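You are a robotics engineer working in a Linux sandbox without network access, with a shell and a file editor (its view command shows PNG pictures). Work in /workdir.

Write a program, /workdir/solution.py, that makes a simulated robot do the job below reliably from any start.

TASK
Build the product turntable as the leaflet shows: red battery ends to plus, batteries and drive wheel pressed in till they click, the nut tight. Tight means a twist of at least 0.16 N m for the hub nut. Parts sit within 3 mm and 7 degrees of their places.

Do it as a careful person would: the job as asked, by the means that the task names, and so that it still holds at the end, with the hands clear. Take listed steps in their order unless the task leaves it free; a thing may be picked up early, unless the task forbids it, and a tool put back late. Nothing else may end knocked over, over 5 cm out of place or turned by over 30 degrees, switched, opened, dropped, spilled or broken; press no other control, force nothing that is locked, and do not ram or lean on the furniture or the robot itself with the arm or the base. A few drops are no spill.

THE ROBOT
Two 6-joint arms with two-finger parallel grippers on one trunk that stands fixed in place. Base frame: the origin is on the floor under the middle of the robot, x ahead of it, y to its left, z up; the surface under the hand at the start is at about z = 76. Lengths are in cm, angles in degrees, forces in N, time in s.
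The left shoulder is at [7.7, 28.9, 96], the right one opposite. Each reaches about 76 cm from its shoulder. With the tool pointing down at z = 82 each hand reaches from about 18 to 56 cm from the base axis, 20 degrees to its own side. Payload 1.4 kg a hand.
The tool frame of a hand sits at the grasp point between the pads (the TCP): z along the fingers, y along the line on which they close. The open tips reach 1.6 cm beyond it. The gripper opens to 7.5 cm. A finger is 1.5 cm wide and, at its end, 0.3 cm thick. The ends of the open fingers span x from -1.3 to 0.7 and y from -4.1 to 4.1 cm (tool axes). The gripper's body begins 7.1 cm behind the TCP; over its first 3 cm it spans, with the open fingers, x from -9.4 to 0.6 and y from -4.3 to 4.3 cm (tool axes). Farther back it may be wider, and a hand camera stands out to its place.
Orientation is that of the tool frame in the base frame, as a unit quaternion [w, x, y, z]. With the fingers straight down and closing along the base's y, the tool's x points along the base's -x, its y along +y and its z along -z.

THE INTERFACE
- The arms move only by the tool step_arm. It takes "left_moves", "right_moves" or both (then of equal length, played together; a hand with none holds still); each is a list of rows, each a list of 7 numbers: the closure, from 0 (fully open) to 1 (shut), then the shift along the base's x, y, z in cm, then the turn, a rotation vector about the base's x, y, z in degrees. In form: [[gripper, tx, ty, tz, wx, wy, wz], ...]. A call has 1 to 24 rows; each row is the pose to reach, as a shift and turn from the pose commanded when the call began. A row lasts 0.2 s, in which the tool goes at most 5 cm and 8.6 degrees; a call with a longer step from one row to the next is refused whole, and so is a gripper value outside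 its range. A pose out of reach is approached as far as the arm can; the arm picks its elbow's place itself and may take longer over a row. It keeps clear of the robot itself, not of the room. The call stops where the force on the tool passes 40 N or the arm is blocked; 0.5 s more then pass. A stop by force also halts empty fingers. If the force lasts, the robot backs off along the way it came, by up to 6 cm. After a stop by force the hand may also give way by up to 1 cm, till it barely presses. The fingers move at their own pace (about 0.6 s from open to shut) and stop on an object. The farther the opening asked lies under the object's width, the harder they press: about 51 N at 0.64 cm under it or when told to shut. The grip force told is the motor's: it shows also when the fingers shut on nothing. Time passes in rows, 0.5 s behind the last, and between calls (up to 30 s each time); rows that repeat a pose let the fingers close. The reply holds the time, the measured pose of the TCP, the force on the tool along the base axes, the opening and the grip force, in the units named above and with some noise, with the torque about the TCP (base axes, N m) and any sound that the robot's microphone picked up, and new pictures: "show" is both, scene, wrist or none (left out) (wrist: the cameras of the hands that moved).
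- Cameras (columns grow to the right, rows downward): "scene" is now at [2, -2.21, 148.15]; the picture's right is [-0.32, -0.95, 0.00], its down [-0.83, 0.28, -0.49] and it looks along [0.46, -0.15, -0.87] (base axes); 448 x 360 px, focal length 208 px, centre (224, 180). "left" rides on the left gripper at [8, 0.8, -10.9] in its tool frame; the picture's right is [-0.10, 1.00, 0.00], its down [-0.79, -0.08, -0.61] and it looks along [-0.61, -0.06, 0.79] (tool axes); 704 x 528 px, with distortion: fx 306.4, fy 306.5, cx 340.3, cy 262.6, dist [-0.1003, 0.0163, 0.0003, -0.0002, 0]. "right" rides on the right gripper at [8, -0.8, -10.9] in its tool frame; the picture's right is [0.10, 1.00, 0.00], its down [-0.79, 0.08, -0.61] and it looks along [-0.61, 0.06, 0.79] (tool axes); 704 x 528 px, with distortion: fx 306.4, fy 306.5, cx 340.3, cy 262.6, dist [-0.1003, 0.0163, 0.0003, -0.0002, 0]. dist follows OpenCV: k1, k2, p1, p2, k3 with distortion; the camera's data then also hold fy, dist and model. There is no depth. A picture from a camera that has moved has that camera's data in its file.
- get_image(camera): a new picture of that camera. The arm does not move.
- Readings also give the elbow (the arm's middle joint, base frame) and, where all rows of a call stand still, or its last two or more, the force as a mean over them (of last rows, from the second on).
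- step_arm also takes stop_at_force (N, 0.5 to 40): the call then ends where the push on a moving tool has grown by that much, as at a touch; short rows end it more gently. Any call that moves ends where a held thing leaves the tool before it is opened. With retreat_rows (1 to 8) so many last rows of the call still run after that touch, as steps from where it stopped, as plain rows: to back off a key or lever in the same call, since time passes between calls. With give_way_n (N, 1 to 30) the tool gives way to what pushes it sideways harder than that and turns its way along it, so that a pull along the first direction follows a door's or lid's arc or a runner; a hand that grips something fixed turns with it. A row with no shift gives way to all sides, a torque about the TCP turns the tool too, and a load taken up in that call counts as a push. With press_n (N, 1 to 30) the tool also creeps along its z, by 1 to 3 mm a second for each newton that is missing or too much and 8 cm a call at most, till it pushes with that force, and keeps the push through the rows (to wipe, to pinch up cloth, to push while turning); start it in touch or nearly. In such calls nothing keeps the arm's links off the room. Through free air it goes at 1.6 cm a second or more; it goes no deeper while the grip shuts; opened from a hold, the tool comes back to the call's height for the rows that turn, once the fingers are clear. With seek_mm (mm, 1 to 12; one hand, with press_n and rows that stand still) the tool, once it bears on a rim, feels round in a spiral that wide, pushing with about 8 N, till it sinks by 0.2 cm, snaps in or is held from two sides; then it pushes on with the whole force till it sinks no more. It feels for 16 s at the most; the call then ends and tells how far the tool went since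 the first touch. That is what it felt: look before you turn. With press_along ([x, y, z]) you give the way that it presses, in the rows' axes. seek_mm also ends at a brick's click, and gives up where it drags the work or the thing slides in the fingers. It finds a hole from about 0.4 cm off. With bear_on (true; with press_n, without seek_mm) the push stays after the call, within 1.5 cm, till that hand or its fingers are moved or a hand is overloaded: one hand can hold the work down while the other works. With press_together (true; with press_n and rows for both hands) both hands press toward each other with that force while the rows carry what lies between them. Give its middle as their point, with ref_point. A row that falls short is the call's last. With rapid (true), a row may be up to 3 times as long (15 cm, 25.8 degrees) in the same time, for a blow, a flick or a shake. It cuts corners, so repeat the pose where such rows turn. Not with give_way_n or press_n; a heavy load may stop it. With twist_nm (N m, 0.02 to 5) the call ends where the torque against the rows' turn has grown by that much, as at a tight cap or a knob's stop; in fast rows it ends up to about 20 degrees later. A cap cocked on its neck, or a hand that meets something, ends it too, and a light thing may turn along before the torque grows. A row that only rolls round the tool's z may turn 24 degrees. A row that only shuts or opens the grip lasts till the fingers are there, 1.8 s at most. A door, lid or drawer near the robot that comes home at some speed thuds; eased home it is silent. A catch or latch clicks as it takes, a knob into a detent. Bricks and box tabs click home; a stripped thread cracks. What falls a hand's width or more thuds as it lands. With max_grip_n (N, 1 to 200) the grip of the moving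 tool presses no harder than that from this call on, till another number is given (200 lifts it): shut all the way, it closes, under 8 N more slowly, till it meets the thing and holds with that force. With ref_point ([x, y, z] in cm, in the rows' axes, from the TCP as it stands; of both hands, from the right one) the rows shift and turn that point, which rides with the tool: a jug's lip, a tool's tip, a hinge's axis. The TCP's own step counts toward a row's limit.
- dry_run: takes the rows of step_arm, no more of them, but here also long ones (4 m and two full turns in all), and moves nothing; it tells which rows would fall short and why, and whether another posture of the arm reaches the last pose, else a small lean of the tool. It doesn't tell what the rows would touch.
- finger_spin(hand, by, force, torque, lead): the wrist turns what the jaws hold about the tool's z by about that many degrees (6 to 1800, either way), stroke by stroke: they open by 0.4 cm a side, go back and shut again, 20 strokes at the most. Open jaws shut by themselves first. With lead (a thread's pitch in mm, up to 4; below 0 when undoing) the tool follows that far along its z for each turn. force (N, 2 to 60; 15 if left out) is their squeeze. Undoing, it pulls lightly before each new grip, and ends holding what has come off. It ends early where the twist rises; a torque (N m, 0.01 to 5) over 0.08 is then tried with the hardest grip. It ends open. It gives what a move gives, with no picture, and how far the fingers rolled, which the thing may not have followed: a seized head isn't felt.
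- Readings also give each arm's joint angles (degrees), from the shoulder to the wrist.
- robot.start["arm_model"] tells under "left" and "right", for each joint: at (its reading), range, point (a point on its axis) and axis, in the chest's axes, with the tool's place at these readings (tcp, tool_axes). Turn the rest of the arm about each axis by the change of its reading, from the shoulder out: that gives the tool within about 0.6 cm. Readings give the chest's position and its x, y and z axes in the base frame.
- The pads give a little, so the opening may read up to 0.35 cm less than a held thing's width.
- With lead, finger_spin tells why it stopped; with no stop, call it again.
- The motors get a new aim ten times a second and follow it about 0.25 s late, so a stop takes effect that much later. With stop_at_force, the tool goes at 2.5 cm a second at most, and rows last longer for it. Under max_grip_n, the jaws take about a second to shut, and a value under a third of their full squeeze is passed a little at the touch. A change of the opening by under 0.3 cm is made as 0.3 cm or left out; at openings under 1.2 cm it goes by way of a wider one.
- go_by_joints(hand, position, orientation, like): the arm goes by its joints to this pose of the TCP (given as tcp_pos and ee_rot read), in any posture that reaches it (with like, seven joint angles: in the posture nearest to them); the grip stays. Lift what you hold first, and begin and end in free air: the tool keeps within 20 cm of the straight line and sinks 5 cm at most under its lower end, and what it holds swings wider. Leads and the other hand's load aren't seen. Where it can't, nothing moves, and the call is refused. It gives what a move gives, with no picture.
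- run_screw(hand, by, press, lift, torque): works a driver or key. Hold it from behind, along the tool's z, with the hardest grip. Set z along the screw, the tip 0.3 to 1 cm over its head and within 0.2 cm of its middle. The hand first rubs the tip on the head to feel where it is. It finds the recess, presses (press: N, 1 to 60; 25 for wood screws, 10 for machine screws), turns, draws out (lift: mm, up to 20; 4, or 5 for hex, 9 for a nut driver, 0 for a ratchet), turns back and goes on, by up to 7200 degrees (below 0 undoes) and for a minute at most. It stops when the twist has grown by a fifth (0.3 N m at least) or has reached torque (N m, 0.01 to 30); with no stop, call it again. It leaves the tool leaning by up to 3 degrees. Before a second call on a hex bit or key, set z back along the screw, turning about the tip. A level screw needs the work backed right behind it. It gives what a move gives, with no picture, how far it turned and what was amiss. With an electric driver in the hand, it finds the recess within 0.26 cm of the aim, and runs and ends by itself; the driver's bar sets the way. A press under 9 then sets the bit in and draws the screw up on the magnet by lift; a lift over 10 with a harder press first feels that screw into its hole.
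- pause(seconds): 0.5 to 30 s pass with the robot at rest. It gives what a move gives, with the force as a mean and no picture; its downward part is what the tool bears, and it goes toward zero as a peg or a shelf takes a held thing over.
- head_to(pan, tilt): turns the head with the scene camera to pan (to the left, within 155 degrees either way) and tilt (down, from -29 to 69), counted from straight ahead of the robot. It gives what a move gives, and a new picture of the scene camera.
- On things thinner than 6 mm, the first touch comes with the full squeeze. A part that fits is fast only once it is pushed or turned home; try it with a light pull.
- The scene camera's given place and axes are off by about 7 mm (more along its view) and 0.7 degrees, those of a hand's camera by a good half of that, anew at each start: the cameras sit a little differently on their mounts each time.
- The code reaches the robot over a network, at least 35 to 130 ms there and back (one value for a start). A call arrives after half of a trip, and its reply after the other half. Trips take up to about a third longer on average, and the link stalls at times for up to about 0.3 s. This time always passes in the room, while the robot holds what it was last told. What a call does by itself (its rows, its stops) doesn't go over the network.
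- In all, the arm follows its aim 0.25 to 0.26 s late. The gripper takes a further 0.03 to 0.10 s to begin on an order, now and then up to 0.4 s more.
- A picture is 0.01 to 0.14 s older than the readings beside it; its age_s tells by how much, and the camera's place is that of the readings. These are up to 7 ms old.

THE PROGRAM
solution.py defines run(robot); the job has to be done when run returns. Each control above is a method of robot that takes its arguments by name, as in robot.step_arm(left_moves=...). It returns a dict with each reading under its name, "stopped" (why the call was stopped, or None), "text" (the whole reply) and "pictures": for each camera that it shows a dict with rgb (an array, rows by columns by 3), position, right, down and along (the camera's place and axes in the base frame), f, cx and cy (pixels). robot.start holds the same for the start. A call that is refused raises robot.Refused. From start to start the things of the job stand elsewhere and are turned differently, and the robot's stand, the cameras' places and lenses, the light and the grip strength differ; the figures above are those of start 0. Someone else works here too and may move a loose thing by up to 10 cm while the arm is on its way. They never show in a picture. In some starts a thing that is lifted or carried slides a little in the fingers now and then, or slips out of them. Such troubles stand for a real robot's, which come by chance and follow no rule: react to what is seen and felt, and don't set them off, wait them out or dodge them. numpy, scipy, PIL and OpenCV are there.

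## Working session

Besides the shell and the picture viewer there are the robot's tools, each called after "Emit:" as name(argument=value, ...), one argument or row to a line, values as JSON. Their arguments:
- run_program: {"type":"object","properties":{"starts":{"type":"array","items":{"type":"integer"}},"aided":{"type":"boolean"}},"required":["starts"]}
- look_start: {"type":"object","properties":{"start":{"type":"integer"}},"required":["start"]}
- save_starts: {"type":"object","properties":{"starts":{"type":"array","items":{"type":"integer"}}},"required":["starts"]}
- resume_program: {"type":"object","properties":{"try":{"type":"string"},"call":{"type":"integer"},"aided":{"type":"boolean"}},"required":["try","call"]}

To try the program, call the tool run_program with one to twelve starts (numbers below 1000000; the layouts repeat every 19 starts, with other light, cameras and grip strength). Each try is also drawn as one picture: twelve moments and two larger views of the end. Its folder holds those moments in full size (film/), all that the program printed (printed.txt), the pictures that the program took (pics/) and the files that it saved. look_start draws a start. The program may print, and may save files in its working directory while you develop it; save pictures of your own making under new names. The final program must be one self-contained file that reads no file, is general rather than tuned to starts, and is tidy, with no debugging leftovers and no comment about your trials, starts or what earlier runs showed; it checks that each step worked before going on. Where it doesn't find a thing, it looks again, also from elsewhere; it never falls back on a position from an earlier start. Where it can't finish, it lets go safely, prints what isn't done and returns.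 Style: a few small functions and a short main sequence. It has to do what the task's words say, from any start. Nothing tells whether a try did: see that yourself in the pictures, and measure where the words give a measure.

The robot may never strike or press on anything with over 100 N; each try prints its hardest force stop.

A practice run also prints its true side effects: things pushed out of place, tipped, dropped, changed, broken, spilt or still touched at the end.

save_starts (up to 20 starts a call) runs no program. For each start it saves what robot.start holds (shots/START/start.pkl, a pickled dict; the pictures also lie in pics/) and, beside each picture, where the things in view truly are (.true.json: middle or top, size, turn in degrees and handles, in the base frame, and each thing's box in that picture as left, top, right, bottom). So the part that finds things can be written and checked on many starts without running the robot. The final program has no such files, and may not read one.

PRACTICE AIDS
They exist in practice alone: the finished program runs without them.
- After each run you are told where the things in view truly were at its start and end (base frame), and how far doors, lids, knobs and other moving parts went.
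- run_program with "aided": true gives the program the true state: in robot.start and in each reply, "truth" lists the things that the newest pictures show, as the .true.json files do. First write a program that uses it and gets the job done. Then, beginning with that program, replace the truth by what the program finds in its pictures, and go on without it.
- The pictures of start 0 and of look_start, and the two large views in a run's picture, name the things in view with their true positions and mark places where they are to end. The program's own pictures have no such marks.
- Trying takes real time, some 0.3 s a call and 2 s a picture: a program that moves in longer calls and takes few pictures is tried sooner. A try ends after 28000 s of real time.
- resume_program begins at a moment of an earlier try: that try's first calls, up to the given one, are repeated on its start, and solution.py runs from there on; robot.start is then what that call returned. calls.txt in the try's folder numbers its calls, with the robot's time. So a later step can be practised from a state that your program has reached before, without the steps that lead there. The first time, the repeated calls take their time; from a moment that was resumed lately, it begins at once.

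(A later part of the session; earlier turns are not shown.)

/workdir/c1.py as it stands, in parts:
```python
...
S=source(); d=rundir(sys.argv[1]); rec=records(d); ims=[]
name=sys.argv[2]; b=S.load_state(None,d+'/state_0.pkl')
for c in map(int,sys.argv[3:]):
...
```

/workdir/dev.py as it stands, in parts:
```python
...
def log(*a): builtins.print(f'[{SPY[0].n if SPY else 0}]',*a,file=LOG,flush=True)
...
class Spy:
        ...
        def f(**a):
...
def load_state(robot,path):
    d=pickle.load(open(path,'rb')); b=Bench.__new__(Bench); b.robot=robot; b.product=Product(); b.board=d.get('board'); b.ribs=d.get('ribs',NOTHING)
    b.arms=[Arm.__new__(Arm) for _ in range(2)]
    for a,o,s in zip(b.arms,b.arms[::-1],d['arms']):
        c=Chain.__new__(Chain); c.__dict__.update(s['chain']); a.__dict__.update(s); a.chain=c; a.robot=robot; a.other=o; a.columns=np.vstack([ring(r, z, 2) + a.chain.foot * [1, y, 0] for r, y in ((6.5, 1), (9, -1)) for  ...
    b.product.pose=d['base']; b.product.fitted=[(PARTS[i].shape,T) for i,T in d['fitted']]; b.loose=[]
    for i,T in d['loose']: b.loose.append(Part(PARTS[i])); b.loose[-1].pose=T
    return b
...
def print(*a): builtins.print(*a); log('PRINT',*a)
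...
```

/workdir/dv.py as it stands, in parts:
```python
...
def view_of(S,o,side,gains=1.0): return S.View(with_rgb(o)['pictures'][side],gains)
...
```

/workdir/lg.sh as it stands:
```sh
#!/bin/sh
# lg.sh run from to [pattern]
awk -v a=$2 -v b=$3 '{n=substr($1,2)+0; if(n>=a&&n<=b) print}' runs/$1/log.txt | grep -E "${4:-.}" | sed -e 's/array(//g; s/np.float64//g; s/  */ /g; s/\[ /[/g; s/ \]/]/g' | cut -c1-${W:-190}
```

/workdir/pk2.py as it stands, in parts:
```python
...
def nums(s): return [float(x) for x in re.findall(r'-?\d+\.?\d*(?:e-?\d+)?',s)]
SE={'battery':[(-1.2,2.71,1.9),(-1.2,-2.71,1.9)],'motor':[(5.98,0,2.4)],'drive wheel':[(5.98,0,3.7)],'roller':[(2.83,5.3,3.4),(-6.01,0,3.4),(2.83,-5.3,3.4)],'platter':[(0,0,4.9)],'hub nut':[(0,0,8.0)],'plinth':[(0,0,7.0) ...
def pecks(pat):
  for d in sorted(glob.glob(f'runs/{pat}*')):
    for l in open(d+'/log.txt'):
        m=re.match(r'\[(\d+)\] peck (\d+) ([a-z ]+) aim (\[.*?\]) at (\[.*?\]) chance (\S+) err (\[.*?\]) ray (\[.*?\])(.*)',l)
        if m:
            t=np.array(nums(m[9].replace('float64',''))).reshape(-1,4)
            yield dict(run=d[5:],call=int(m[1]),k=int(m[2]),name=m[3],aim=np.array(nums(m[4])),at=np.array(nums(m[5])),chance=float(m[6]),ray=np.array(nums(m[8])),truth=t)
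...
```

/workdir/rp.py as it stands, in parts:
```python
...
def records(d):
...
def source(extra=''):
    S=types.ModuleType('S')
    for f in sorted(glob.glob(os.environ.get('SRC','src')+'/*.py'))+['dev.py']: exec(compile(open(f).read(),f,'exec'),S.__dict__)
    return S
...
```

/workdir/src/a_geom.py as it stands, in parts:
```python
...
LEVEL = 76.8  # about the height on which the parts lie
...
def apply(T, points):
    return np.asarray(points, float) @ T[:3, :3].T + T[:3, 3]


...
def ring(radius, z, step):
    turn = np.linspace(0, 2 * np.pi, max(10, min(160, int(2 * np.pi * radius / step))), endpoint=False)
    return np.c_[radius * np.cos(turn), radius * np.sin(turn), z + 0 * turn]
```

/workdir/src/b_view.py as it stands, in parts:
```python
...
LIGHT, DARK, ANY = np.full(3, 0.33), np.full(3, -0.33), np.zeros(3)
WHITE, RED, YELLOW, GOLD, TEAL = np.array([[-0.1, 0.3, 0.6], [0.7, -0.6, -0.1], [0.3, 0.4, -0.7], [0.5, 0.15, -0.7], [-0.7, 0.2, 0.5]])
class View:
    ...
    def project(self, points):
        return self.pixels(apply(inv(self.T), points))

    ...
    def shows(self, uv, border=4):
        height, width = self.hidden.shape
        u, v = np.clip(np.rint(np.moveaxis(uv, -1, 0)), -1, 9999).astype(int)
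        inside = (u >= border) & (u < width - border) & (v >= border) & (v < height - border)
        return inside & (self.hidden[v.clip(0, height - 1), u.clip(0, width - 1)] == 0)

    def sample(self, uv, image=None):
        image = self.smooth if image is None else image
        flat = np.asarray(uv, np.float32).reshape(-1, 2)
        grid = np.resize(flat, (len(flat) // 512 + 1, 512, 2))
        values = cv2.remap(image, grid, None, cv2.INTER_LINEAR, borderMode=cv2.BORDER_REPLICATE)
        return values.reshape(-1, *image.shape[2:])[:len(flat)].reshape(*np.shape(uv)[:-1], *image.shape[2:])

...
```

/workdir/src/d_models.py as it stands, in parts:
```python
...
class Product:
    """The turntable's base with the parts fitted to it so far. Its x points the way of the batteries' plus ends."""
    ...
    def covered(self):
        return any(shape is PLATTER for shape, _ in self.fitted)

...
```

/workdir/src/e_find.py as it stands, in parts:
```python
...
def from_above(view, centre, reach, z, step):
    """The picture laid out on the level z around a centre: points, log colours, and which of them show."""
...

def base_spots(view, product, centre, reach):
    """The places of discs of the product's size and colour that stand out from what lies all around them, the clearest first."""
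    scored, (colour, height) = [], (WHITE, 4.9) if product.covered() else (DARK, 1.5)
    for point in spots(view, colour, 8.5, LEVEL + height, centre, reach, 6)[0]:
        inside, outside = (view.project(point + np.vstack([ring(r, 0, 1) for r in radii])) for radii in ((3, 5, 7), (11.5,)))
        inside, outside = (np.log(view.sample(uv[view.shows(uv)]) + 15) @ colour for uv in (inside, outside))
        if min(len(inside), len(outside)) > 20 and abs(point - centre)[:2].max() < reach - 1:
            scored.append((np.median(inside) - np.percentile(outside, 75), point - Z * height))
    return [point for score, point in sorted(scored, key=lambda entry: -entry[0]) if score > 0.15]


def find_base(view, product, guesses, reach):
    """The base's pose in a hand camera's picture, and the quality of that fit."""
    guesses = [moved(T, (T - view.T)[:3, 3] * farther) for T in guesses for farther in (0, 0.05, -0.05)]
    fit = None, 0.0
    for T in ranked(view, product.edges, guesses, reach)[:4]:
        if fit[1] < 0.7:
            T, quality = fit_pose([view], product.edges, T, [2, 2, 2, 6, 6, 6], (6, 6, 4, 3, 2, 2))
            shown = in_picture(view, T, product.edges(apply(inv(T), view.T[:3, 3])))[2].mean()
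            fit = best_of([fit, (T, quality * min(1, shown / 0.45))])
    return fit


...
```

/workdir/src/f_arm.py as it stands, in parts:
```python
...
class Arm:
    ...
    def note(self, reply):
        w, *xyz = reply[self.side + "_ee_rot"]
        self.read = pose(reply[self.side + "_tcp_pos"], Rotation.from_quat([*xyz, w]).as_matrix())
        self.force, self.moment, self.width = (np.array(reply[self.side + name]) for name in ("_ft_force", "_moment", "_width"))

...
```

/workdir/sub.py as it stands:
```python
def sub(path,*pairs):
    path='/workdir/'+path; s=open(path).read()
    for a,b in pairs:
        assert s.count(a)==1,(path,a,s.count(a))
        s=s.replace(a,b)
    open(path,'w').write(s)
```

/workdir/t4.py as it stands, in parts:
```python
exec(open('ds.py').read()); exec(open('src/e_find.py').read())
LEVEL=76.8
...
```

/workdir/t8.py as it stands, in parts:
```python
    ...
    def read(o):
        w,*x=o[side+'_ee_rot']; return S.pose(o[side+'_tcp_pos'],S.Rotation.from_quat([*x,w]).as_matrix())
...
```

```bash
cd /workdir && cat dv.py rp.py; for s in 59 62 64 65 66 70 71; do echo == $s; awk '/plan hub nut/{f=1} /peck 0 hub/{f=0} f' runs/034_start$s/log.txt | grep -E "plan|see_part|at part|hold" | tail -7 | cut -c1-170; done
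```

```text
"""dev vision helpers"""
from rp import *
def view_of(S,o,side,gains=1.0): return S.View(with_rgb(o)['pictures'][side],gains)
def draw(S,view,T,edges,sc=4,half=60,centre=None,col=(255,0,255),im=None):
    uv,n,seen=S.in_picture(view,T,edges); c=np.rint(view.project(T[:3,3]) if centre is None else centre).astype(int)
    if im is None:
        M=np.array([[sc,0,-(c[0]-half)*sc],[0,sc,-(c[1]-half)*sc]],float)
        im=cv2.warpAffine(view.rgb[...,::-1].copy(),M,(int(2*half*sc),)*2,flags=cv2.INTER_CUBIC)
    for p,s in zip(uv,seen):
        if s: cv2.circle(im,tuple(np.rint((p-c+half)*sc).astype(int)),1,col,-1)
    return im
def tile(ims,cols,out='v/a.png'):
    ims=list(ims)
    while len(ims)%cols: ims.append(ims[0]*0)
    cv2.imwrite(out,np.vstack([np.hstack(ims[i:i+cols]) for i in range(0,len(ims),cols)]))
def run_views(S,d,state):
    """calibrated hand views of a recorded run"""
    rec=records(d); b=S.load_state(None,state); views=[]; truth=None
    for i,(k,a,o) in enumerate(rec):
        if 'left_tcp_pos' in o:
            for arm in b.arms: arm.note(o)
        if k=='get_image' and a['camera']!='scene':
            arm=b.arms[a['camera']=='right']; v=view_of(S,o,arm.side,arm.gains)
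            v.q,v.width,v.arm,v.gains=arm.q,arm.width,arm,arm.gains; arm.place_view(v); v.i=i; v.tool=arm.pose; v.truth=o.get('truth',[]); views.append(v)
    return b,views
def truth_of(v,name): return [np.array(t['centre']) for t in v.truth if t['name']==name]
"""Replay of a recorded run: from rp import *; S,robot=load('runs/010_start0')"""
import os,pickle,glob,sys,cv2,numpy as np,types
os.environ['REPLAY']='1'
class Refused(Exception): pass
class End(BaseException): pass
def records(d):
    out=[]
    with open(d+'/calls.pkl','rb') as f:
        while True:
            try: out.append(pickle.load(f))
            except EOFError: break
    files={c:sorted(glob.glob(f'{d}/pics/*_{c}.png'),key=lambda p:int(os.path.basename(p).split('_')[0])) for c in('scene','left','right')}
    for k,a,o in out[::-1]:
        for c,p in (o.get('pictures') or {}).items(): p['file']=files[c].pop() if files[c] else None
    return out
def with_rgb(o):
    o=dict(o)
    if o.get('pictures'): o['pictures']={c:dict(p,rgb=cv2.imread(p['file'])[...,::-1].copy()) for c,p in o['pictures'].items()}
    return o
class Robot:
    Refused=Refused
    def __init__(s,d,stop=10**9): s.rec=records(d); s.start=with_rgb(s.rec[0][2]); s.i=0; s.stop=stop; s.warned=False
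    def __getattr__(s,k):
        def f(**a):
            s.i+=1
            if s.i>=len(s.rec) or s.i>s.stop: raise End()
            n,b,o=s.rec[s.i]
            if n!=k: print('replay: call',s.i,'was',n,'now',k); raise End()
            if not s.warned and any(key.endswith('moves') and (np.shape(a[key])!=np.shape(b.get(key)) or abs(np.array(a[key])-b[key]).max()>.05) for key in a):
                print('replay: diverges at',s.i); s.warned=True
            if 'refused' in o: raise Refused(o['refused'])
            return with_rgb(o)
        return f
def module(path='solution.py'):
    S=types.ModuleType('S'); exec(compile(open(path).read(),path,'exec'),S.__dict__); return S
def source(extra=''):
    S=types.ModuleType('S')
    for f in sorted(glob.glob(os.environ.get('SRC','src')+'/*.py'))+['dev.py']: exec(compile(open(f).read(),f,'exec'),S.__dict__)
    return S
def rundir(x):
    return sorted(glob.glob(f'runs/{x}*'))[0] if not os.path.isdir(str(x)) else x
== 59
[511] see_part 0.79 [ 0.23 -0.   -0.25] 1.0
[516] at part [ 0.05  0.03  0.    0.1   0.09 -0.04] [-1.1 -0.1 -0.2]
[519] hold 0.58 [ 0.21 -0.02  0.06 -0.06 -8.75  0.03] [-0.42 -0.02  1.35]
[521] hold 0.84 [-0.08 -0.02  0.    0.01 -0.39  0.  ] [-0.35 -0.04  1.39]
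[524] hold 0.9 [-0.01  0.   -0.02 -0.01  0.32  0.  ] [-0.36 -0.04  1.42]
[527] hold 0.9 [ 0.   -0.    0.   -0.01  0.1  -0.  ] [-0.35 -0.04  1.4 ]
[535] hold 0.86 [-0.01  0.   -0.03 -0.    0.3   0.  ] [-0.35 -0.04  1.43]
== 62
[390] see_part 0.84 [ 0.03 -0.15 -0.14] 1.3
[397] at part [-0.14  0.12 -0.17 -0.11  0.08  0.06] [-0.8  0.4  1.8]
[400] hold 0.68 [ 0.02 -0.04 -0.01  0.04 -0.35  0.  ] [-0.02 -0.04  1.63]
[403] hold 0.76 [ 0.03  0.01 -0.   -0.01 -0.43  0.  ] [-0.05 -0.03  1.63]
[406] hold 0.73 [-0.01 -0.   -0.03  0.03  0.51  0.  ] [-0.04 -0.03  1.64]
[410] hold 0.72 [ 0.01 -0.   -0.01  0.02  0.13  0.  ] [-0.04 -0.03  1.63]
[418] hold 0.7 [-0.   -0.01 -0.02  0.02  0.27 -0.  ] [-0.03 -0.04  1.64]
== 64
[1399] see_part 0.55 [ 0.15 -0.14 -0.29] 1.5
[1401] see_part 0.64 [-0.03 -0.18  0.06] 1.7
[1407] at part [ 0.06  0.13  0.04 -0.09  0.09 -0.07] [-0.8  0.9 -3. ]
[1410] hold 0.74 [ 0.06 -0.    0.06  0.13 -0.88 -0.  ] [-0.17 -0.    1.29]
[1412] hold 0.88 [-0.   -0.01  0.03  0.13 -0.16 -0.  ] [-0.16 -0.01  1.27]
[1415] hold 0.83 [-0.01 -0.    0.02  0.13  0.08 -0.  ] [-0.16 -0.01  1.27]
[1422] hold 0.74 [-0.01  0.    0.04  0.   -0.79 -0.  ] [-0.16 -0.01  1.25]
== 65
[472] see_part 1.0 [-0.13 -0.24  0.14] 0.2
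[477] at part [ 0.14  0.03 -0.22 -0.2   0.36 -0.04] [ 4.2 -1.  -2. ]
[480] hold 1.0 [-0.   -0.03  0.06 -0.01 -0.13 -0.  ] [-0.33 -0.03  1.72]
[482] hold 0.64 [-0.1  -0.    0.1   0.    9.04  0.  ] [-0.2  -0.03  1.68]
[485] hold 0.74 [-0.07  0.01  0.08 -0.01  0.15 -0.  ] [-0.16 -0.03  1.73]
[491] hold 0.79 [-0.02  0.    0.07 -0.02  0.3  -0.  ] [-0.16 -0.03  1.74]
[499] hold 0.71 [-0.02  0.01  0.07 -0.03  0.66 -0.  ] [-0.15 -0.02  1.74]
== 66
[654] see_part 0.67 [-0.    0.12  0.21] 1.1
[656] see_part 0.69 [ 0.13  0.2  -0.04] 0.5
[660] at part [-0.12 -0.16 -0.04  0.07  0.06  0.09] [-3.7  1.6 -0.1]
[663] hold 0.85 [ 0.06 -0.01  0.02 -0.09  0.01 -0.  ] [-0.   -0.01  1.4 ]
[666] hold 0.78 [-0.    0.    0.03 -0.06 -0.65  0.  ] [ 0.01 -0.01  1.37]
[669] hold 0.76 [-0.   -0.   -0.   -0.06  0.06  0.  ] [-0.   -0.02  1.4 ]
[676] hold 0.7 [-0.01 -0.01  0.02 -0.05 -0.33  0.  ] [ 0.01 -0.02  1.38]
== 70
[666] see_part 0.79 [-0.03 -0.2  -0.13] 0.4
[671] at part [-0.01  0.    0.06  0.02 -0.1  -0.22] [-4.5  0.2 -0.3]
[674] hold 0.91 [-0.03  0.03 -0.01  0.03 -0.65 -0.  ] [-0.02  0.03  1.34]
[676] hold 0.94 [-0.01  0.    0.02 -0.03 -0.64 -0.  ] [-0.01  0.03  1.32]
[679] hold 0.83 [-0.   -0.   -0.01 -0.03  0.23 -0.  ] [-0.02  0.03  1.35]
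[681] hold 0.84 [-0.    0.    0.01 -0.02 -0.08 -0.  ] [-0.02  0.03  1.34]
[687] hold 0.86 [ 0.01 -0.   -0.   -0.03 -0.9   0.  ] [-0.03  0.03  1.35]
== 71
[869] see_part 0.66 [-0.09 -0.03 -0.25] 1.0
[871] see_part 0.5 [-0.11  0.17 -0.08] 0.3
[875] at part [-0.11  0.   -0.14 -0.01  0.14  0.02] [-9.9 -3.7  2. ]
[878] hold 0.49 [-0.06  0.03  0.06 -0.01 -0.65 -0.  ] [0.11 0.03 1.49]
[881] hold 0.8 [-0.03 -0.02  0.15  0.01 -2.53 -0.  ] [0.16 0.01 1.34]
[884] hold 0.73 [-0.04 -0.01  0.1   0.01 -0.93 -0.  ] [0.13 0.01 1.37]
[891] hold 0.68 [-0.03 -0.    0.08  0.01 -0.25 -0.  ] [0.12 0.02 1.39]
```

```bash
cd /workdir && cat > z1.py <<'EOF'
from dv import *
from pk2 import pecks,nums,SE
import re
S=source()
P=list(pecks('034'))
for d in sorted(glob.glob('runs/034_*')):
    if not os.path.exists(d+'/state_0.pkl'): continue
    rec=records(d); b=S.load_state(None,d+'/state_0.pkl'); L=open(d+'/log.txt').readlines()
    name=None
    for i,l in enumerate(L):
        n=int(l[1:l.index(']')]) if l[0]=='[' else 0
        m=re.match(r'\[\d+\] plan ([a-z ]+) to (\d+) (\w+) grip (\d+)',l)
        if m: name,to,side,grip=m[1],int(m[2]),m[3],int(m[4])
        if '] width' in l and name in('motor','hub nut') and to==0:
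            arm=b.arms[side=='right']; arm.note(rec[n][2])
            h=[x for x in L[i:i+6] if '] hold' in x]
            if not h: continue
            pk=[p for p in P if p['run']==d[5:] and p['name']==name and p['call']>n]
            if not pk: continue
            k=[p for p in pk if p['call']<pk[0]['call']+200 and len(p['truth']) and p['truth'][0][2]<SE[name][0][2]+.25]
            last=[x for x in L if x.startswith(f"[{pk[0]['call']}] hold")][0]
            h0,h1=(np.array(nums(x)[-3:]) for x in (h[0],last))
            z0,z1=(S.apply(arm.pose,x)[2]-76.8-(1.05 if name=='motor' else .75) for x in (h0,h1))
            print(d[-2:],name,n,'grip',grip,'kin err first %.2f later %.2f'%(z0,z1),'in-level',k and k[0]['at'][2],'ray z',pk[0]['ray'][2])
EOF
python z1.py
```

```text
59 motor 163 grip 4 kin err first -0.34 later -0.31 in-level -0.19 ray z -0.91
59 hub nut 517 grip 9 kin err first -0.78 later -0.87 in-level -0.43 ray z -1.0
62 motor 114 grip 4 kin err first -0.09 later -0.10 in-level -0.14 ray z -0.9
62 hub nut 398 grip 8 kin err first -0.81 later -0.82 in-level -0.37 ray z -0.95
64 motor 124 grip 6 kin err first 0.39 later 0.42 in-level -0.15 ray z -1.0
64 motor 373 grip 1 kin err first -0.15 later -0.15 in-level 0.19 ray z -0.57
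64 motor 640 grip 1 kin err first -0.14 later -0.14 in-level 0.2 ray z -0.58
64 hub nut 1408 grip 7 kin err first 0.34 later 0.38 in-level 0.14 ray z -0.9
65 motor 171 grip 4 kin err first -0.01 later 0.02 in-level 0.04 ray z -0.93
65 hub nut 478 grip 10 kin err first -0.17 later -0.08 in-level -0.3 ray z -0.98
66 motor 271 grip 4 kin err first -0.33 later -0.20 in-level 0.09 ray z -0.98
66 motor 410 grip 2 kin err first 0.01 later 0.07 in-level 0.09 ray z -0.74
66 hub nut 661 grip 7 kin err first 0.44 later 0.47 in-level 0.25 ray z -0.91
70 motor 231 grip 4 kin err first -0.19 later -0.13 in-level 0.03 ray z -0.92
70 motor 394 grip 3 kin err first -0.10 later -0.09 in-level 0.12 ray z -0.84
70 hub nut 672 grip 7 kin err first -0.01 later -0.02 in-level 0.29 ray z -0.91
71 motor 114 grip 4 kin err first -0.08 later -0.09 in-level 0.08 ray z -0.93
71 hub nut 876 grip 7 kin err first 0.10 later 0.20 in-level -0.12 ray z -0.92
```

```bash
cd /workdir && cat > z2.py <<'EOF'
from dv import *
from pk2 import pecks,SE
S=source(); R=np.random.default_rng(0); norm=np.linalg.norm
P=list(pecks('034'))
seats={s.kind.name:s for s in S.SEATS}
def run(across,rng,noise,floor,zs,funnels):
    out={}
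    for p in P:
        n=p['name']
        if n in('platter','plinth','battery','drive wheel'): continue
        if p['k']==0:
            e=R.normal(0,across,(4000,3))+R.normal(0,rng[n],(4000,1))*p['ray']; e*=R.choice([1,1,1,1,2],(4000,1)); w=np.ones(4000); key=(n,p['run'][-2:],p['call']); out[key]=[]
        if p['k']>3: continue
        pl=p['at']+e+R.normal(0,noise,e.shape)*[1,1,0]; m=norm(pl[:,:2],axis=1); f=funnels[n]
        ins=m<f[0][0]; su=np.exp(-.5*((pl[:,2]-np.interp(m,*zip(*f)))/zs)**2)
        ch=(su*ins)@w/((su+floor)@w); w=w*(su+.03); w/=w.sum()
        t=p['truth']; c=[x[:3]-s for x in t for s in np.array(SE[n])]; c=[x for x in c if np.hypot(*x[:2])<1.5]
        out[key].append('%.2f(%.1f)'%(ch,max(x[2] for x in c)))
    for k in sorted(out): print(k,*out[k])
run(.08,{'motor':.2,'roller':.2,'hub nut':.28},.05,.004,.11,{'motor':[(.14,0),(.16,.85)],'roller':[(.22,0.05),(.25,.55)],'hub nut':[(.14,0),(.17,.67)]})
EOF
python z2.py
```

```text
('hub nut', '59', 535) 0.54(0.8) 0.03(0.8) 0.12(0.7) 0.01(0.7)
('hub nut', '62', 418) 0.49(0.7) 0.38(0.7) 0.28(0.7) 0.92(0.0)
('hub nut', '64', 1422) 0.58(0.0) 0.58(0.0) 0.00(0.6) 0.91(0.0)
('hub nut', '65', 499) 0.81(0.1)
('hub nut', '66', 676) 0.48(0.0) 0.49(0.0) 0.47(0.0) 0.43(0.0)
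('hub nut', '66', 776) 0.01(0.7) 0.83(0.0)
('hub nut', '70', 687) 0.42(0.0) 0.42(0.0) 0.41(0.0) 0.40(0.0)
('hub nut', '71', 891) 0.15(0.7) 0.03(0.7) 0.91(0.0)
('motor', '59', 180) 0.92(0.2)
('motor', '62', 129) 0.93(0.2)
('motor', '64', 142) 0.76(0.1) 0.83(0.1) 0.83(0.1) 0.82(0.1)
('motor', '64', 251) 0.82(0.1) 0.91(0.1) 0.94(0.1) 0.93(0.1)
('motor', '64', 389) 0.76(0.1) 0.85(0.1) 0.85(0.1) 0.83(0.1)
('motor', '64', 500) 0.78(0.1) 0.86(0.1) 0.89(0.1) 0.87(0.0)
('motor', '64', 654) 0.79(0.0) 0.88(0.1) 0.89(0.1) 0.87(0.0)
('motor', '64', 798) 0.73(0.0) 0.83(0.1) 0.75(0.1) 0.74(0.1)
('motor', '65', 189) 0.89(0.1)
('motor', '66', 289) 0.04(0.8) 0.04(0.8) 0.03(0.8) 0.04(0.9)
('motor', '66', 424) 0.86(0.0) 0.92(0.1) 0.90(0.1)
('motor', '70', 247) 0.86(0.1) 0.00(0.8) 0.00(0.8) 0.00(0.9)
('motor', '70', 408) 0.87(0.1) 0.91(0.1)
('motor', '71', 129) 0.88(0.1) 0.92(0.1) 0.00(0.9) 0.98(0.1)
('roller', '59', 280) 0.86(0.3)
('roller', '59', 313) 0.92(0.1)
('roller', '59', 349) 0.80(0.0) 0.86(0.0)
('roller', '62', 198) 0.93(0.0)
('roller', '62', 255) 0.90(0.2)
('roller', '62', 317) 0.89(0.2)
('roller', '64', 977) 0.74(0.0) 0.80(0.0) 0.78(0.0) 0.78(0.0)
('roller', '64', 1071) 0.67(0.0) 0.77(0.0) 0.79(0.0) 0.77(0.0)
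('roller', '64', 1191) 0.92(0.0)
('roller', '64', 1227) 0.93(0.0)
('roller', '64', 1263) 0.85(0.2) 0.90(0.2)
('roller', '65', 268) 0.92(0.0)
('roller', '65', 303) 0.82(0.3) 0.88(0.3)
('roller', '65', 344) 0.87(0.2)
('roller', '66', 514) 0.90(0.2)
('roller', '66', 546) 0.90(0.1)
('roller', '66', 578) 0.92(0.0)
('roller', '70', 494) 0.85(0.2) 0.90(0.2)
('roller', '70', 534) 0.91(0.2)
('roller', '70', 563) 0.77(0.2) 0.86(0.2)
('roller', '71', 232) 0.91(0.1)
('roller', '71', 272) 0.82(0.3) 0.76(0.3) 0.77(0.3) 0.78(0.3)
('roller', '71', 371) 0.83(0.3) 0.77(0.3) 0.87(0.3) 0.81(0.3)
('roller', '71', 501) 0.79(0.4) 0.45(0.4) 0.61(0.4) 0.57(0.4)
('roller', '71', 601) 0.78(0.4) 0.67(0.4) 0.75(0.4) 0.70(0.4)
('roller', '71', 730) 0.78(0.0) 0.93(0.0)
('roller', '71', 771) 0.76(0.3) 0.76(0.3) 0.81(0.3)
```

```bash
cd /workdir && cat c1.py; cat hov.py | head -40; cat h5.py | head -40; W=200 ./lg.sh 034_start66 262 302; W=200 ./lg.sh 034_start70 236 262
```

```text
"""c1.py RUN colour call...: crops round the strongest blob of red"""
from dv import *
S=source(); d=rundir(sys.argv[1]); rec=records(d); ims=[]
name=sys.argv[2]; b=S.load_state(None,d+'/state_0.pkl')
for c in map(int,sys.argv[3:]):
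    i=next(i for i in range(c,len(rec)) if rec[i][2].get('pictures')); o=rec[i][2]
    side=next(iter(o['pictures'])); im=cv2.imread(o['pictures'][side]['file'])
    j=max(j for j in range(i+1) if 'left_tcp_pos' in rec[j][2]); arm=b.arms[side=='right']; arm.note(rec[j][2])
    v=view_of(S,o,side); v.T=arm.pose@arm.mount
    off=b.product.pose[:3,3]-np.array([t for t in rec[0][2]['truth'] if t['name']=='turntable base'][0]['centre'])+[0,0,3.9]
    for t in o['truth']:
        if t['name']==name:
            cx,cy=v.project(np.array(t['centre'])+off); sc=float(os.environ.get('SC',3)); h=int(165/sc)
            M=np.array([[sc,0,-(cx-h)*sc],[0,sc,-(cy-h)*sc]],float)
            ims.append(cv2.warpAffine(im,M,(330,)*2,flags=cv2.INTER_CUBIC)); cv2.putText(ims[-1],'%d t%s'%(i,t['tilt']),(5,20),0,.6,(0,255,255),2)
tile(ims,min(4,len(ims)))
from dv import *
S=source(); norm=S.norm; inv=S.inv; Z=S.Z
def load(pat='v/hov_*.pkl'): return [e for f in sorted(glob.glob(pat)) for e in pickle.load(open(f,'rb'))]
def true_rel(e):
    k=S.PARTS[e['kind']]; B=[t for t in e['truth'] if t['name']=='turntable base']; P=[t for t in e['truth'] if t['name']==k.name]
    if not B or not P: return None
    R=S.rot(Z*B[0]['yaw']); est=(inv(e['base'])@e['part'])[:3,3]
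    c=[R.T@(np.array(t['centre'])-B[0]['centre'])+Z*3.9-Z*(0.6 if k is S.MOTORS else 0) for t in P]
    return min(c,key=lambda p:norm(p-est))
def view_for(e,gripper=True):
    v=S.View(dict(e['pic'],rgb=cv2.imread(e['pic']['file'])[...,::-1].copy()),e['gains']); v.T=e['camT'].copy()
    return v
"""track the hold through each recorded episode with the current source"""
from hov import *
import collections,types
G=collections.defaultdict(list); prev=None; ims=[]; count=0
for e in load(sys.argv[1] if len(sys.argv)>1 else 'v/hov_*.pkl'):
    k=S.PARTS[e['kind']]
    if e['what']=='see_part': prev=e; continue
    if e['what']=='take':
        h=S.Hand.__new__(S.Hand); h.shape=k.shape; h.name=k.name; h.part=S.Part(k); h.grip=types.SimpleNamespace(width=e['width'],T=e['grip']); count=0; first=e['i']
        rec=records(e['run']) if prev.get('rec') is None else None
        # the hold as the hand believed it before it looked
        j=max(i for i in range(e['i']) if rec[i][0]=='step_arm' and 'max_grip_n' in rec[i][1])-1
        ch=S.Chain(rec[0][2],e['side']); rd=lambda o:S.pose(o[e['side']+'_tcp_pos'],S.Rotation.from_quat(np.roll(o[e['side']+'_ee_rot'],-1)).as_matrix())
        at=prev['tool']@inv(rd(rec[prev['i']-1][2]))@rd(rec[j][2])
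        h.hold=S.pose((inv(at)@prev['part'])[:3,3]*[1,0,1],e['grip'][:3,:3].T); h0=h.hold
    count+=1
    if count>6 or h is None: continue
    v=view_for(e); h.arm=types.SimpleNamespace(pose=e['tool'],width=e['width']); L=[]; S.log=lambda *a:L.append(a)
    try: h.see_hold(v)
    except S.Trouble as t: print(e['run'][-2:],e['i'],t,L); h=None; continue
    t=true_rel(e); est=(inv(e['base'])@h.part.pose)[:3,3]
    if e['what']!='look_down' or t is None or est[2]>(6.5 if e['kind'] not in(0,1,9) else 12): continue
    eye=(inv(e['base'])@e['camT'])[:3,3]; ray=S.unit(est-eye); side=S.unit(np.cross(Z,ray)); up=np.cross(ray,side); d=est-t
    tilt=S.gap(h0,h.hold)[3:]@h0[1,:3]
    G[(k.name,e['run'][-2:],first,e['side'][0])].append([d@ray,d@side,d@up,tilt,L[0][1],np.degrees(np.arccos(-ray[2])),(inv(e['base'])@e['part']-0)[:3,3]@ray-t@ray])
A=[]
for k in sorted(G):
    a=np.array(G[k]); A+=list(a)
    if abs(a[:,:3]).max()>float(os.environ.get('M',.2)) or abs(a[:,3]).max()>4 or a[:,4].min()<.5: print(*k,'ray',a[:,0],'up',a[:,2],'tilt',a[:,3].round(),'q %.2f lean %d'%(a[:,4].min(),a[0,5]),'old %.2f'%a[0,6])
A=np.array(A); print(len(A),'rms',np.sqrt((A[:,:4]**2).mean(0)),'median',np.median(abs(A[:,:4]),0),'old rms %.2f'%np.sqrt((A[:,6]**2).mean()))
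[262] inspect motor [([52.04, 25.28, 78.]), [-0.01, -0.03, 1.]), 0.67), ([52.1 , 25.24, 77.87]), [-0. , -0.02, 1.]), 0.66)]
[264] inspect motor [([52.11, 25.26, 77.96]), [-0.04, 0.02, 1.]), 0.63), ([52.15, 25.3 , 77.86]), [-0.03, 0.02, 1.]), 0.64)]
[264] fused [52.11 25.26 77.91] [-0.01 -0.01 1.] 0.66 [([52.6, 24.8, 78.4], -92.0, 0)]
[264] plan motor to 0 left grip 4 take 0.1 end 1.5 total 1.7 direct 1.7 [30.07 -1.37 78.55] [-0. 0.01 1.]
[266] see_part 0.69 [-0.01 -0.04 -0.34] 1.1
[267] settled 1 [-0.15 -0.04 0.08]
[268] see_part 0.52 [-0.12 -0.24 -0.01] 1.5
[269] settled 1 [-0.07 0.02 -0.04]
[270] settled 0 [-0.07 -0. 0.08]
[270] at part [0.04 0.07 -0.07 -0.32 -0.3 0.32] [-0.3 0.3 2.1]
[271] width 2.35 2.5
[273] hold 0.79 [-0.01 -0.06 0.09 -0.18 0.41 -0.] [-0.25 -0.06 2.1]
[276] hold 0.59 [0.13 0.01 0.04 0.18 -9.57 -0.01] [-0.36 -0.05 2.04]
[276] base 0.91 [-0.23 -0.02 0.4 -1.14 0.72 -0.35]
[279] hold 0.65 [0.12 0.03 0.04 0.03 -7.31 0.] [-0.46 -0.02 1.95]
[279] base 0.84 [0.15 -0.1 0.03 -0.07 -0.29 0.26]
[279] miss [0.06 0.12 -0.15] [-0.12 7.44 -0.21] [([5.83, -0.01, 3.9]), 8)]
[281] settled 2 [-0.03 -0.05 -0.15]
[282] hold 0.67 [-0. 0.01 0.04 0.01 0.54 -0.] [-0.44 -0.02 1.93]
[282] base 0.83 [0.08 0.06 0.15 0.11 -0.07 -0.15]
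[282] miss [-0.03 0.02 -0.31] [-0.18 -0.26 0.19] [([5.82, -0.11, 3.7]), 15)]
[284] settled 2 [-0.04 0.07 -0.14]
[285] sink 1.0 [-0.03 0. 0.95] [-1.4 3.6 1.1]
[286] sink 0.5 [0.08 0.02 0.61] [-1.4 2.8 3.3]
[287] sink 0.0 [-0.07 -0.04 0.54] [-1.9 2.9 4.4]
[288] sink -0.5 [0.11 0. 0.52] [-0.6 -0.8 6.5]
[289] hold 0.66 [0. 0.01 0.04 -0.06 0.41 -0.] [-0.45 -0.01 1.93]
[289] base 0.83 [-0.12 -0.03 -0.19 0.12 -0.13 0.3]
[289] peck 0 motor aim [-0. -0.] at [0. 0.01 0.7] chance 0.05 err [-0.02 -0.01 0.04] ray [0.18 0.1 -0.98] [([5.92, -0.12, 3.2]), 15)]
[292] hold 0.68 [-0.01 -0. 0.02 -0.01 -0.33 -0.] [-0.45 -0.01 1.95]
[292] base 0.83 [-0.03 -0.04 0.18 0.04 0.13 0.01]
[292] miss [0.06 0.01 -0.37] [-0.25 0.48 0.07] [([6.02, -0.13, 3.4]), 14)]
[296] settled 4 [-0.01 0.03 -0.19]
[297] sink 0.75 [-0.1 -0.18 0.76] [0.9 0. 0.9]
[298] sink 0.25 [-0.05 -0.07 0.6] [0.9 -1.9 3.9]
[299] sink -0.25 [-0.01 -0.07 0.55] [-0.4 0.1 4.7]
[300] sink -0.75 [-0.01 -0.1 0.46] [-1.2 1.4 7.5]
[301] hold 0.65 [0. 0. 0.03 -0.09 -0.03 -0.] [-0.45 -0.01 1.94]
[301] base 0.83 [0.03 0.05 -0.22 -0.06 -0. -0.04]
[301] peck 1 motor aim [0.04 -0.] at [0.02 0.06 0.68] chance 0.05 err [-0.04 -0. 0.11] ray [0.18 0.1 -0.98] [([5.93, -0.02, 3.2]), 14)]
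[236] hold 0.68 [-0.03 0. 0.07 0.02 0.69 -0.] [-0.18 0. 1.84]
[236] base 0.92 [-0.12 0.1 0.26 0.15 1.9 0.26]
[239] hold 0.6 [-0.03 0.01 0.03 -0.23 -0.1 -0.] [-0.19 0.02 1.88]
[239] base 0.85 [0.15 -0.01 -0.06 -0.01 -0.02 -0.03]
[239] miss [-0.1 -0.18 -0.01] [-0.7 0.27 -0.05] [([5.8, -0.2, 4.]), 1)]
[241] settled 2 [-0.01 0.07 -0.13]
[242] sink 1.0 [-0.06 -0.01 0.97] [-2.3 -1.8 1.]
[243] sink 0.5 [0.03 -0.02 0.68] [-2.3 -0.9 2.4]
[244] sink 0.0 [-0.09 -0.03 -0.03] [-2.1 -1.1 2.4]
[245] sink -0.5 [-0.01 -0.02 -0.02] [-6. -1.9 3.7]
[246] sink -1.0 [-0.03 0.01 -0.06] [-0.7 -0.8 7.2]
[247] hold 0.53 [0.05 -0. 0.06 -0.06 -2.23 -0.] [-0.25 0.01 1.84]
[247] base 0.82 [-0.04 -0.06 -0.07 -0.01 -0.08 0.09]
[247] peck 0 motor aim [0. 0.] at [0.09 0.05 0.03] chance 0.65 err [-0.07 -0.03 0.1] ray [0.36 0.13 -0.92] [([5.9, -0. , 2.5]), 0)]
[250] hold 0.64 [0.12 0. 0.02 -0.06 -9.57 -0.05] [-0.39 0.02 1.82]
[250] base 0.82 [0.04 -0. 0.18 -0.06 -0.01 0.02]
[250] miss [0.25 0.01 -0.48] [0.12 10.27 -0.21] [([6. , -0. , 3.2]), 2)]
[252] settled 2 [0.01 -0.06 0.]
[253] hold 0.65 [0.02 -0. -0.03 -0.14 -0.54 0.] [-0.4 0.02 1.82]
[253] base 0.87 [-0.03 0.09 0.03 0.27 -0.12 -0.08]
[253] miss [0.11 -0.06 -0.04] [-0.36 0.64 0.02] [([5.9, -0.1, 3.7]), 12)]
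[253] settled 0 [-0.06 -0.09 -0.04]
[254] sink 0.75 [-0.1 -0.11 0.66] [-5.8 -0.5 1.5]
[255] sink 0.25 [-0.03 0.03 0.61] [-3.9 -0.8 3.3]
[256] sink -0.25 [-0.02 0.07 0.6] [-0.5 -0.4 4.4]
[257] hold 0.61 [0.01 -0.01 -0.03 -0.13 -0.46 0.] [-0.41 0.01 1.82]
[257] base 0.86 [-0.11 -0.09 -0.12 -0.04 -0.11 0.23]
[257] peck 1 motor aim [0.02 0.] at [0.05 0.03 0.71] chance 0.00 err [-0.09 -0.01 0.12] ray [0.36 0.13 -0.92] [([5.9, -0. , 3.2]), 13)]
[260] hold 0.63 [0. 0. -0.03 -0.14 -0.35 0.] [-0.4 0. 1.82]
[260] base 0.87 [0.07 0.02 0.12 -0.08 0.1 -0.14]
[260] miss [0.03 -0.06 -0.34] [-0.42 0.48 0.06] [([5.9, -0.1, 3.4]), 13)]
```

```bash
cd /workdir && cat mkhov.py; ls -la v/hov_* | head -20
```

```text
"""replay a run with its own solution.py and keep every look of a hand that holds a part"""
from rp import *
import copy
d=rundir(sys.argv[1]); S=module(d+'/solution.py'); R=Robot(d); out=[]
S.log=lambda *a:None; S.Arm.look=S._look
_l=S.Arm.look; LAST={}
def look(self):
    v=_l(self); LAST['i']=R.i; LAST['v']=v; return v
S.Arm.look=look
names={id(k.shape):i for i,k in enumerate(S.PARTS)}
def snap(h,what,**more):
    i=LAST['i']; o=R.rec[i][2]; a=h.arm
    out.append(dict(what=what,run=d,i=i,pic=o['pictures'][a.side],gains=a.gains,camT=LAST['v'].T.copy(),tool=a.pose,mount=a.mount,width=a.width,kind=names[id(h.shape)],side=a.side,
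      grip=h.grip.T,hold=h.hold,part=h.part.pose,base=h.bench.product.pose,fitted=[(names[id(s)],T) for s,T in h.bench.product.fitted],truth=o.get('truth'),end=h.carry.end,to_seat=h.carry.to_seat,**more))
def wrap(name):
    f=getattr(S.Hand,name)
    def g(h,*a,**k):
        before=(h.hold,h.part.pose); r=f(h,*a,**k); snap(h,name,before=before,arg=k); return r
    setattr(S.Hand,name,g)
for n in('see_part','look_down','take'): wrap(n)
S.print=lambda *a:None
try: S.run(R)
except End: pass
pickle.dump(out,open('v/hov_'+os.path.basename(d)+'.pkl','wb')); print(d,len(out),R.i)
-rw-r--r-- 1 agent agent 238745 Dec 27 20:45 v/hov_032_start40.pkl
-rw-r--r-- 1 agent agent 140902 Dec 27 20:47 v/hov_032_start41.pkl
-rw-r--r-- 1 agent agent 201428 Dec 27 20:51 v/hov_032_start42.pkl
-rw-r--r-- 1 agent agent 164840 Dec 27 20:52 v/hov_032_start44.pkl
-rw-r--r-- 1 agent agent 421237 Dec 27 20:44 v/hov_032_start48.pkl
-rw-r--r-- 1 agent agent  77799 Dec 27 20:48 v/hov_032_start49.pkl
-rw-r--r-- 1 agent agent 288264 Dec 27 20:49 v/hov_032_start50.pkl
-rw-r--r-- 1 agent agent 334312 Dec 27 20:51 v/hov_032_start56.pkl
```

```bash
cd /workdir && (for s in 66 70 59 65; do python mkhov.py 034_start$s; done > v/mk1.txt 2>&1 &) ; (for s in 64 62 71; do python mkhov.py 034_start$s; done > v/mk2.txt 2>&1 &); SC=4 python c1.py 034_start66 motor 273 276 279 282 && cp v/a.png v/b.png && SC=4 python c1.py 034_start70 motor 239 247 250 253 && python -c "
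import cv2,numpy as np
cv2.imwrite('v/a.png',np.vstack([cv2.imread('v/b.png'),cv2.imread('v/a.png')]))"
```

```text
(no output)
```

View /workdir/v/a.png

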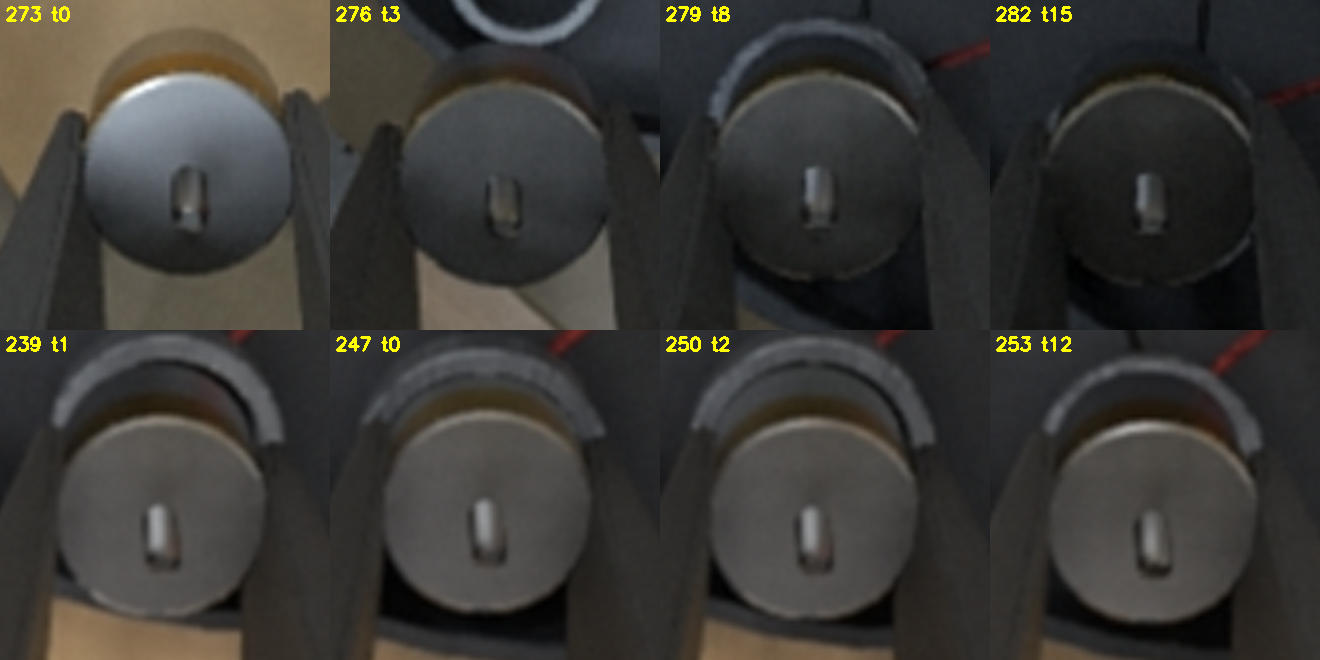

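```bash
cd /workdir && python - <<'EOF'
from sub import sub
s=open('src/e_find.py').read()
a=s.index('def base_spots'); b=s.index('def find_base')
new='''def base_spots(view, product, centre, reach):
    """The two places at which a disc of the product's size and colour stands out best from what lies all around it."""
    colour, height = (WHITE, 4.9) if product.covered() else (DARK, 1.5)
    places, _, shown = from_above(view, centre, reach, LEVEL + height, 1)
    places, found = places[shown], []
    inside, outside = (view.project(places[:, None] + np.vstack([ring(r, 0, 2) for r in radii])) for radii in ((3, 5.5, 7.4), (10.2,)))
    inside, outside = (np.where(view.shows(uv), np.log(view.sample(uv) + 15) @ colour, np.nan) for uv in (inside, outside))
    whole = (np.isnan(inside).mean(1) < 0.5) & (np.isnan(outside).mean(1) < 0.55)
    places, inside, outside = places[whole], inside[whole], outside[whole]
    score = np.nanmean(inside, 1) - np.nanmean(outside, 1) + np.nanpercentile(inside, 35, 1) - np.nanpercentile(outside, 70, 1)
    while len(found) < 2 and score.max(initial=0) > 0.3:
        found.append(places[score.argmax()] - Z * height)
        score[norm(places - found[-1], axis=1) < 11] = 0
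    return found


'''
open('src/e_find.py','w').write(s[:a]+new+s[b:])
EOF
cat > b1.py <<'EOF'
from dv import *
import time
S=source(); Z=S.Z
for d in sorted(glob.glob('runs/03[0-9]_*')):
    rec=records(d); B=[t for k,a,o in rec[:8] for t in o.get('truth') or [] if t['name']=='turntable base']
    for k,a,o in rec[:8]:
        if k=='head_to' and B:
            v=view_of(S,o,'scene'); t=time.process_time(); p=S.base_spots(v,S.Product(),np.array([48,0,76.8]),28)
            print(d[5:],a['pan'],[(np.round(x[:2]-B[0]['centre'][:2],1)) for x in p],'%.1f'%(time.process_time()-t))
EOF
python b1.py; cat v/mk?.txt
```

```text
030_start21 0 [array([-0.5,  0.4])] 0.3
030_start22 0 [array([-0.8, -0.9])] 0.3
030_start23 0 [array([-1.6,  0.5]), array([18.4, -4.5])] 0.3
030_start25 0 [array([ 1.6, -0.3])] 0.3
030_start27 0 [array([-1.4,  1.4])] 0.3
030_start29 0 [array([0.2, 0.2])] 0.3
030_start30 0 [array([-2.3,  0.8])] 0.3
030_start31 0 [array([-0.4,  1.7]), array([18.6, -5.3])] 0.3
030_start32 0 [array([-0.5,  0.8]), array([19.5, -2.2])] 0.3
030_start33 0 [array([ 0.8, -0.2]), array([19.8, -3.2])] 0.3
030_start36 0 [array([-1.5, -0.2])] 0.3
030_start37 0 [array([ 0.5, -1.2])] 0.3
031_start0 10 [array([-0.5,  0.7]), array([17.5, 21.7])] 0.3
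032_start40 0 [array([-0.5, -0.6])] 0.3
032_start41 0 [array([1.2, 1.1])] 0.2
032_start42 0 [array([-0.6, -0.5]), array([19.4, -7.5])] 0.2
032_start44 0 [array([ 0.6, -0.3])] 0.3
032_start48 0 [array([-1.8, -0.8])] 0.3
032_start49 0 [array([1.7, 1.8])] 0.3
032_start50 0 [array([-0.4, -0.3]), array([18.6, -7.3])] 0.3
032_start56 0 [array([-1.5, -0.2])] 0.3
034_start58 0 [array([-0.7,  1.4]), array([22.3, -4.6])] 0.3
034_start58 20 [array([0.3, 0.4])] 0.3
034_start58 -20 [array([0.3, 1.4])] 0.3
034_start59 0 [array([-0.5,  0.4])] 0.3
034_start62 0 [array([-0.2,  0.2])] 0.3
034_start64 0 [array([ 0.5, -0.2])] 0.3
034_start65 0 [array([-0.4,  1.4])] 0.2
034_start66 0 [array([-1.4,  1.7]), array([ 38.6, -27.3])] 0.3
034_start70 0 [array([-0.5, -0.2])] 0.3
034_start71 0 [array([-0.2, -1.2]), array([19.8, -6.2])] 0.3
```

```bash
cd /workdir && W=230 ./lg.sh 034_start64 1325 1400 "plan|PRINT|>>|fused|see_part|settled"; echo; W=230 ./lg.sh 034_start66 20 62 "plan|PRINT|>>|fused|see_part|settled|at part|width"
```

```text
[1331] fused [23.22 -10.38 77.85] [-0.01 0. 1.] 0.67 [([23.8, -9.7, 77.5], -16.0, 0)]
[1331] plan hub nut to 0 right grip 8 take 0.6 end 0.5 total 1.1 direct 1.1 [34.99 -12.93 84.9] [0. -0. 1.]
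[1332] >> step_arm None right hand out of reach, approached as far as the arm can: row 9 (row 9: the arm would meet the robot's body; short by 1.4 cm and 0.0 degrees)
[1333] PRINT Trying again: the right arm's aim is out of reach.
[1343] fused [23.19 -10.37 77.92] [-0.03 -0.03 1.] 0.62 [([23.8, -9.7, 77.5], -16.0, 0)]
[1343] plan hub nut to 0 right grip 8 take 0.9 end 0.1 total 1.0 direct 1.0 [35.15 -12.95 84.89] [0.01 -0.01 1.]
[1344] >> step_arm None right hand out of reach, approached as far as the arm can: row 9 (row 9: the arm would meet the robot's body; short by 1.0 cm and 0.0 degrees)
[1345] PRINT Trying again: the right arm's aim is out of reach.
[1355] fused [23.21 -10.31 77.87] [-0.03 -0.09 1.] 0.68 [([23.8, -9.7, 77.5], -16.0, 0)]
[1355] plan hub nut to 0 right grip 8 take 1.8 end -0.5 total 1.4 direct 1.4 [35.17 -12.92 84.85] [0.01 -0.01 1.]
[1356] >> step_arm None right hand out of reach, approached as far as the arm can: row 10 (row 10: the arm would meet the robot's body; short by 0.8 cm and 0.0 degrees)
[1357] PRINT Trying again: the right arm's aim is out of reach.
[1367] fused [23.22 -10.33 77.82] [0.03 -0.07 1.] 0.66 [([23.8, -9.7, 77.5], -16.0, 0)]
[1367] plan hub nut to 0 left grip 4 take 0.9 end 2.3 total 3.2 direct 3.2 [35.17 -12.95 84.9] [0.01 -0.01 1.]
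[1371] see_part 0.45 [0.1 -0.35 0.28] 2.6
[1373] settled 2 [-0.1 0.2 -0.26]
[1374] see_part 0.0 [-0. 0. 0.] 0.0
[1374] PRINT Trying again: the hub nut isn't where it was.
[1385] fused [23.18 -10.32 77.88] [-0.03 -0.07 1.] 0.65 [([23.8, -9.7, 77.5], -16.0, 0)]
[1385] plan hub nut to 0 right grip 7 take -0.5 end -0.9 total -1.5 direct -1.5 [35.08 -12.83 84.8] [0.01 -0.01 1.]
[1386] >> step_arm None right hand out of reach, approached as far as the arm can: row 9 (row 9: the arm would meet the robot's body; short by 0.4 cm and 0.0 degrees)
[1387] PRINT Trying again: the right arm's aim is out of reach.
[1397] fused [23.18 -10.24 78.04] [-0.07 -0.04 1.] 0.56 [([23.8, -9.7, 77.5], -16.0, 0)]
[1397] plan hub nut to 0 right grip 7 take -0.4 end 0.0 total -0.3 direct -0.3 [35.2 -12.99 84.89] [0.01 -0.01 1.]
[1399] see_part 0.55 [0.15 -0.14 -0.29] 1.5
[1400] settled 1 [-0.08 -0.02 -0.07]

[33] fused [55.78 17.33 77.66] [0.66 -0.75 -0.] 0.85 [([56.1, 17.1, 77.5], -49.0, 0)]
[33] plan battery to 3 left grip 54 take 0.5 end 0.2 total 10.4 direct inf [49.6 3.39 77.5] [0.5 0.87 0.]
[35] see_part 0.93 [0.09 0.09 0.15] 2.0
[36] settled 1 [0.03 0.01 0.05]
[37] see_part 0.93 [-0.14 -0.08 -0.13] 1.0
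[39] PRINT Trying again: the left arm doesn't get to its aim.
[50] fused [55.71 17.49 77.77] [0.66 -0.75 0.01] 0.81 [([56.1, 17.1, 77.5], -49.0, 0)]
[50] plan battery to 47 left grip 51 take 1.3 end 0.6 total 11.1 direct inf [35.2 -14.61 77.5] [0.5 -0.87 0.]
[52] see_part 0.91 [-0.05 0.12 -0.18] 2.8
[53] settled 1 [0.06 0.06 0.07]
[54] see_part 0.9 [-0.1 -0.19 0.08] 0.5
[55] settled 1 [-0. 0.01 -0.04]
[56] settled 0 [-0.06 0.05 0.12]
[56] at part [0.03 -0.01 -0.14 0.22 -0.13 -0.08] [-3.2 1.7 0.7]
[57] width 1.27 1.4
[59] PRINT Trying again: the battery isn't held as it should be.
[60] >> step_arm stopped in row 1 (left hand): the held thing left the tool; the commanded pose is now the measured one stopped in row 1 (left hand): the held thing left the tool; the commanded pose is now the measured one
```

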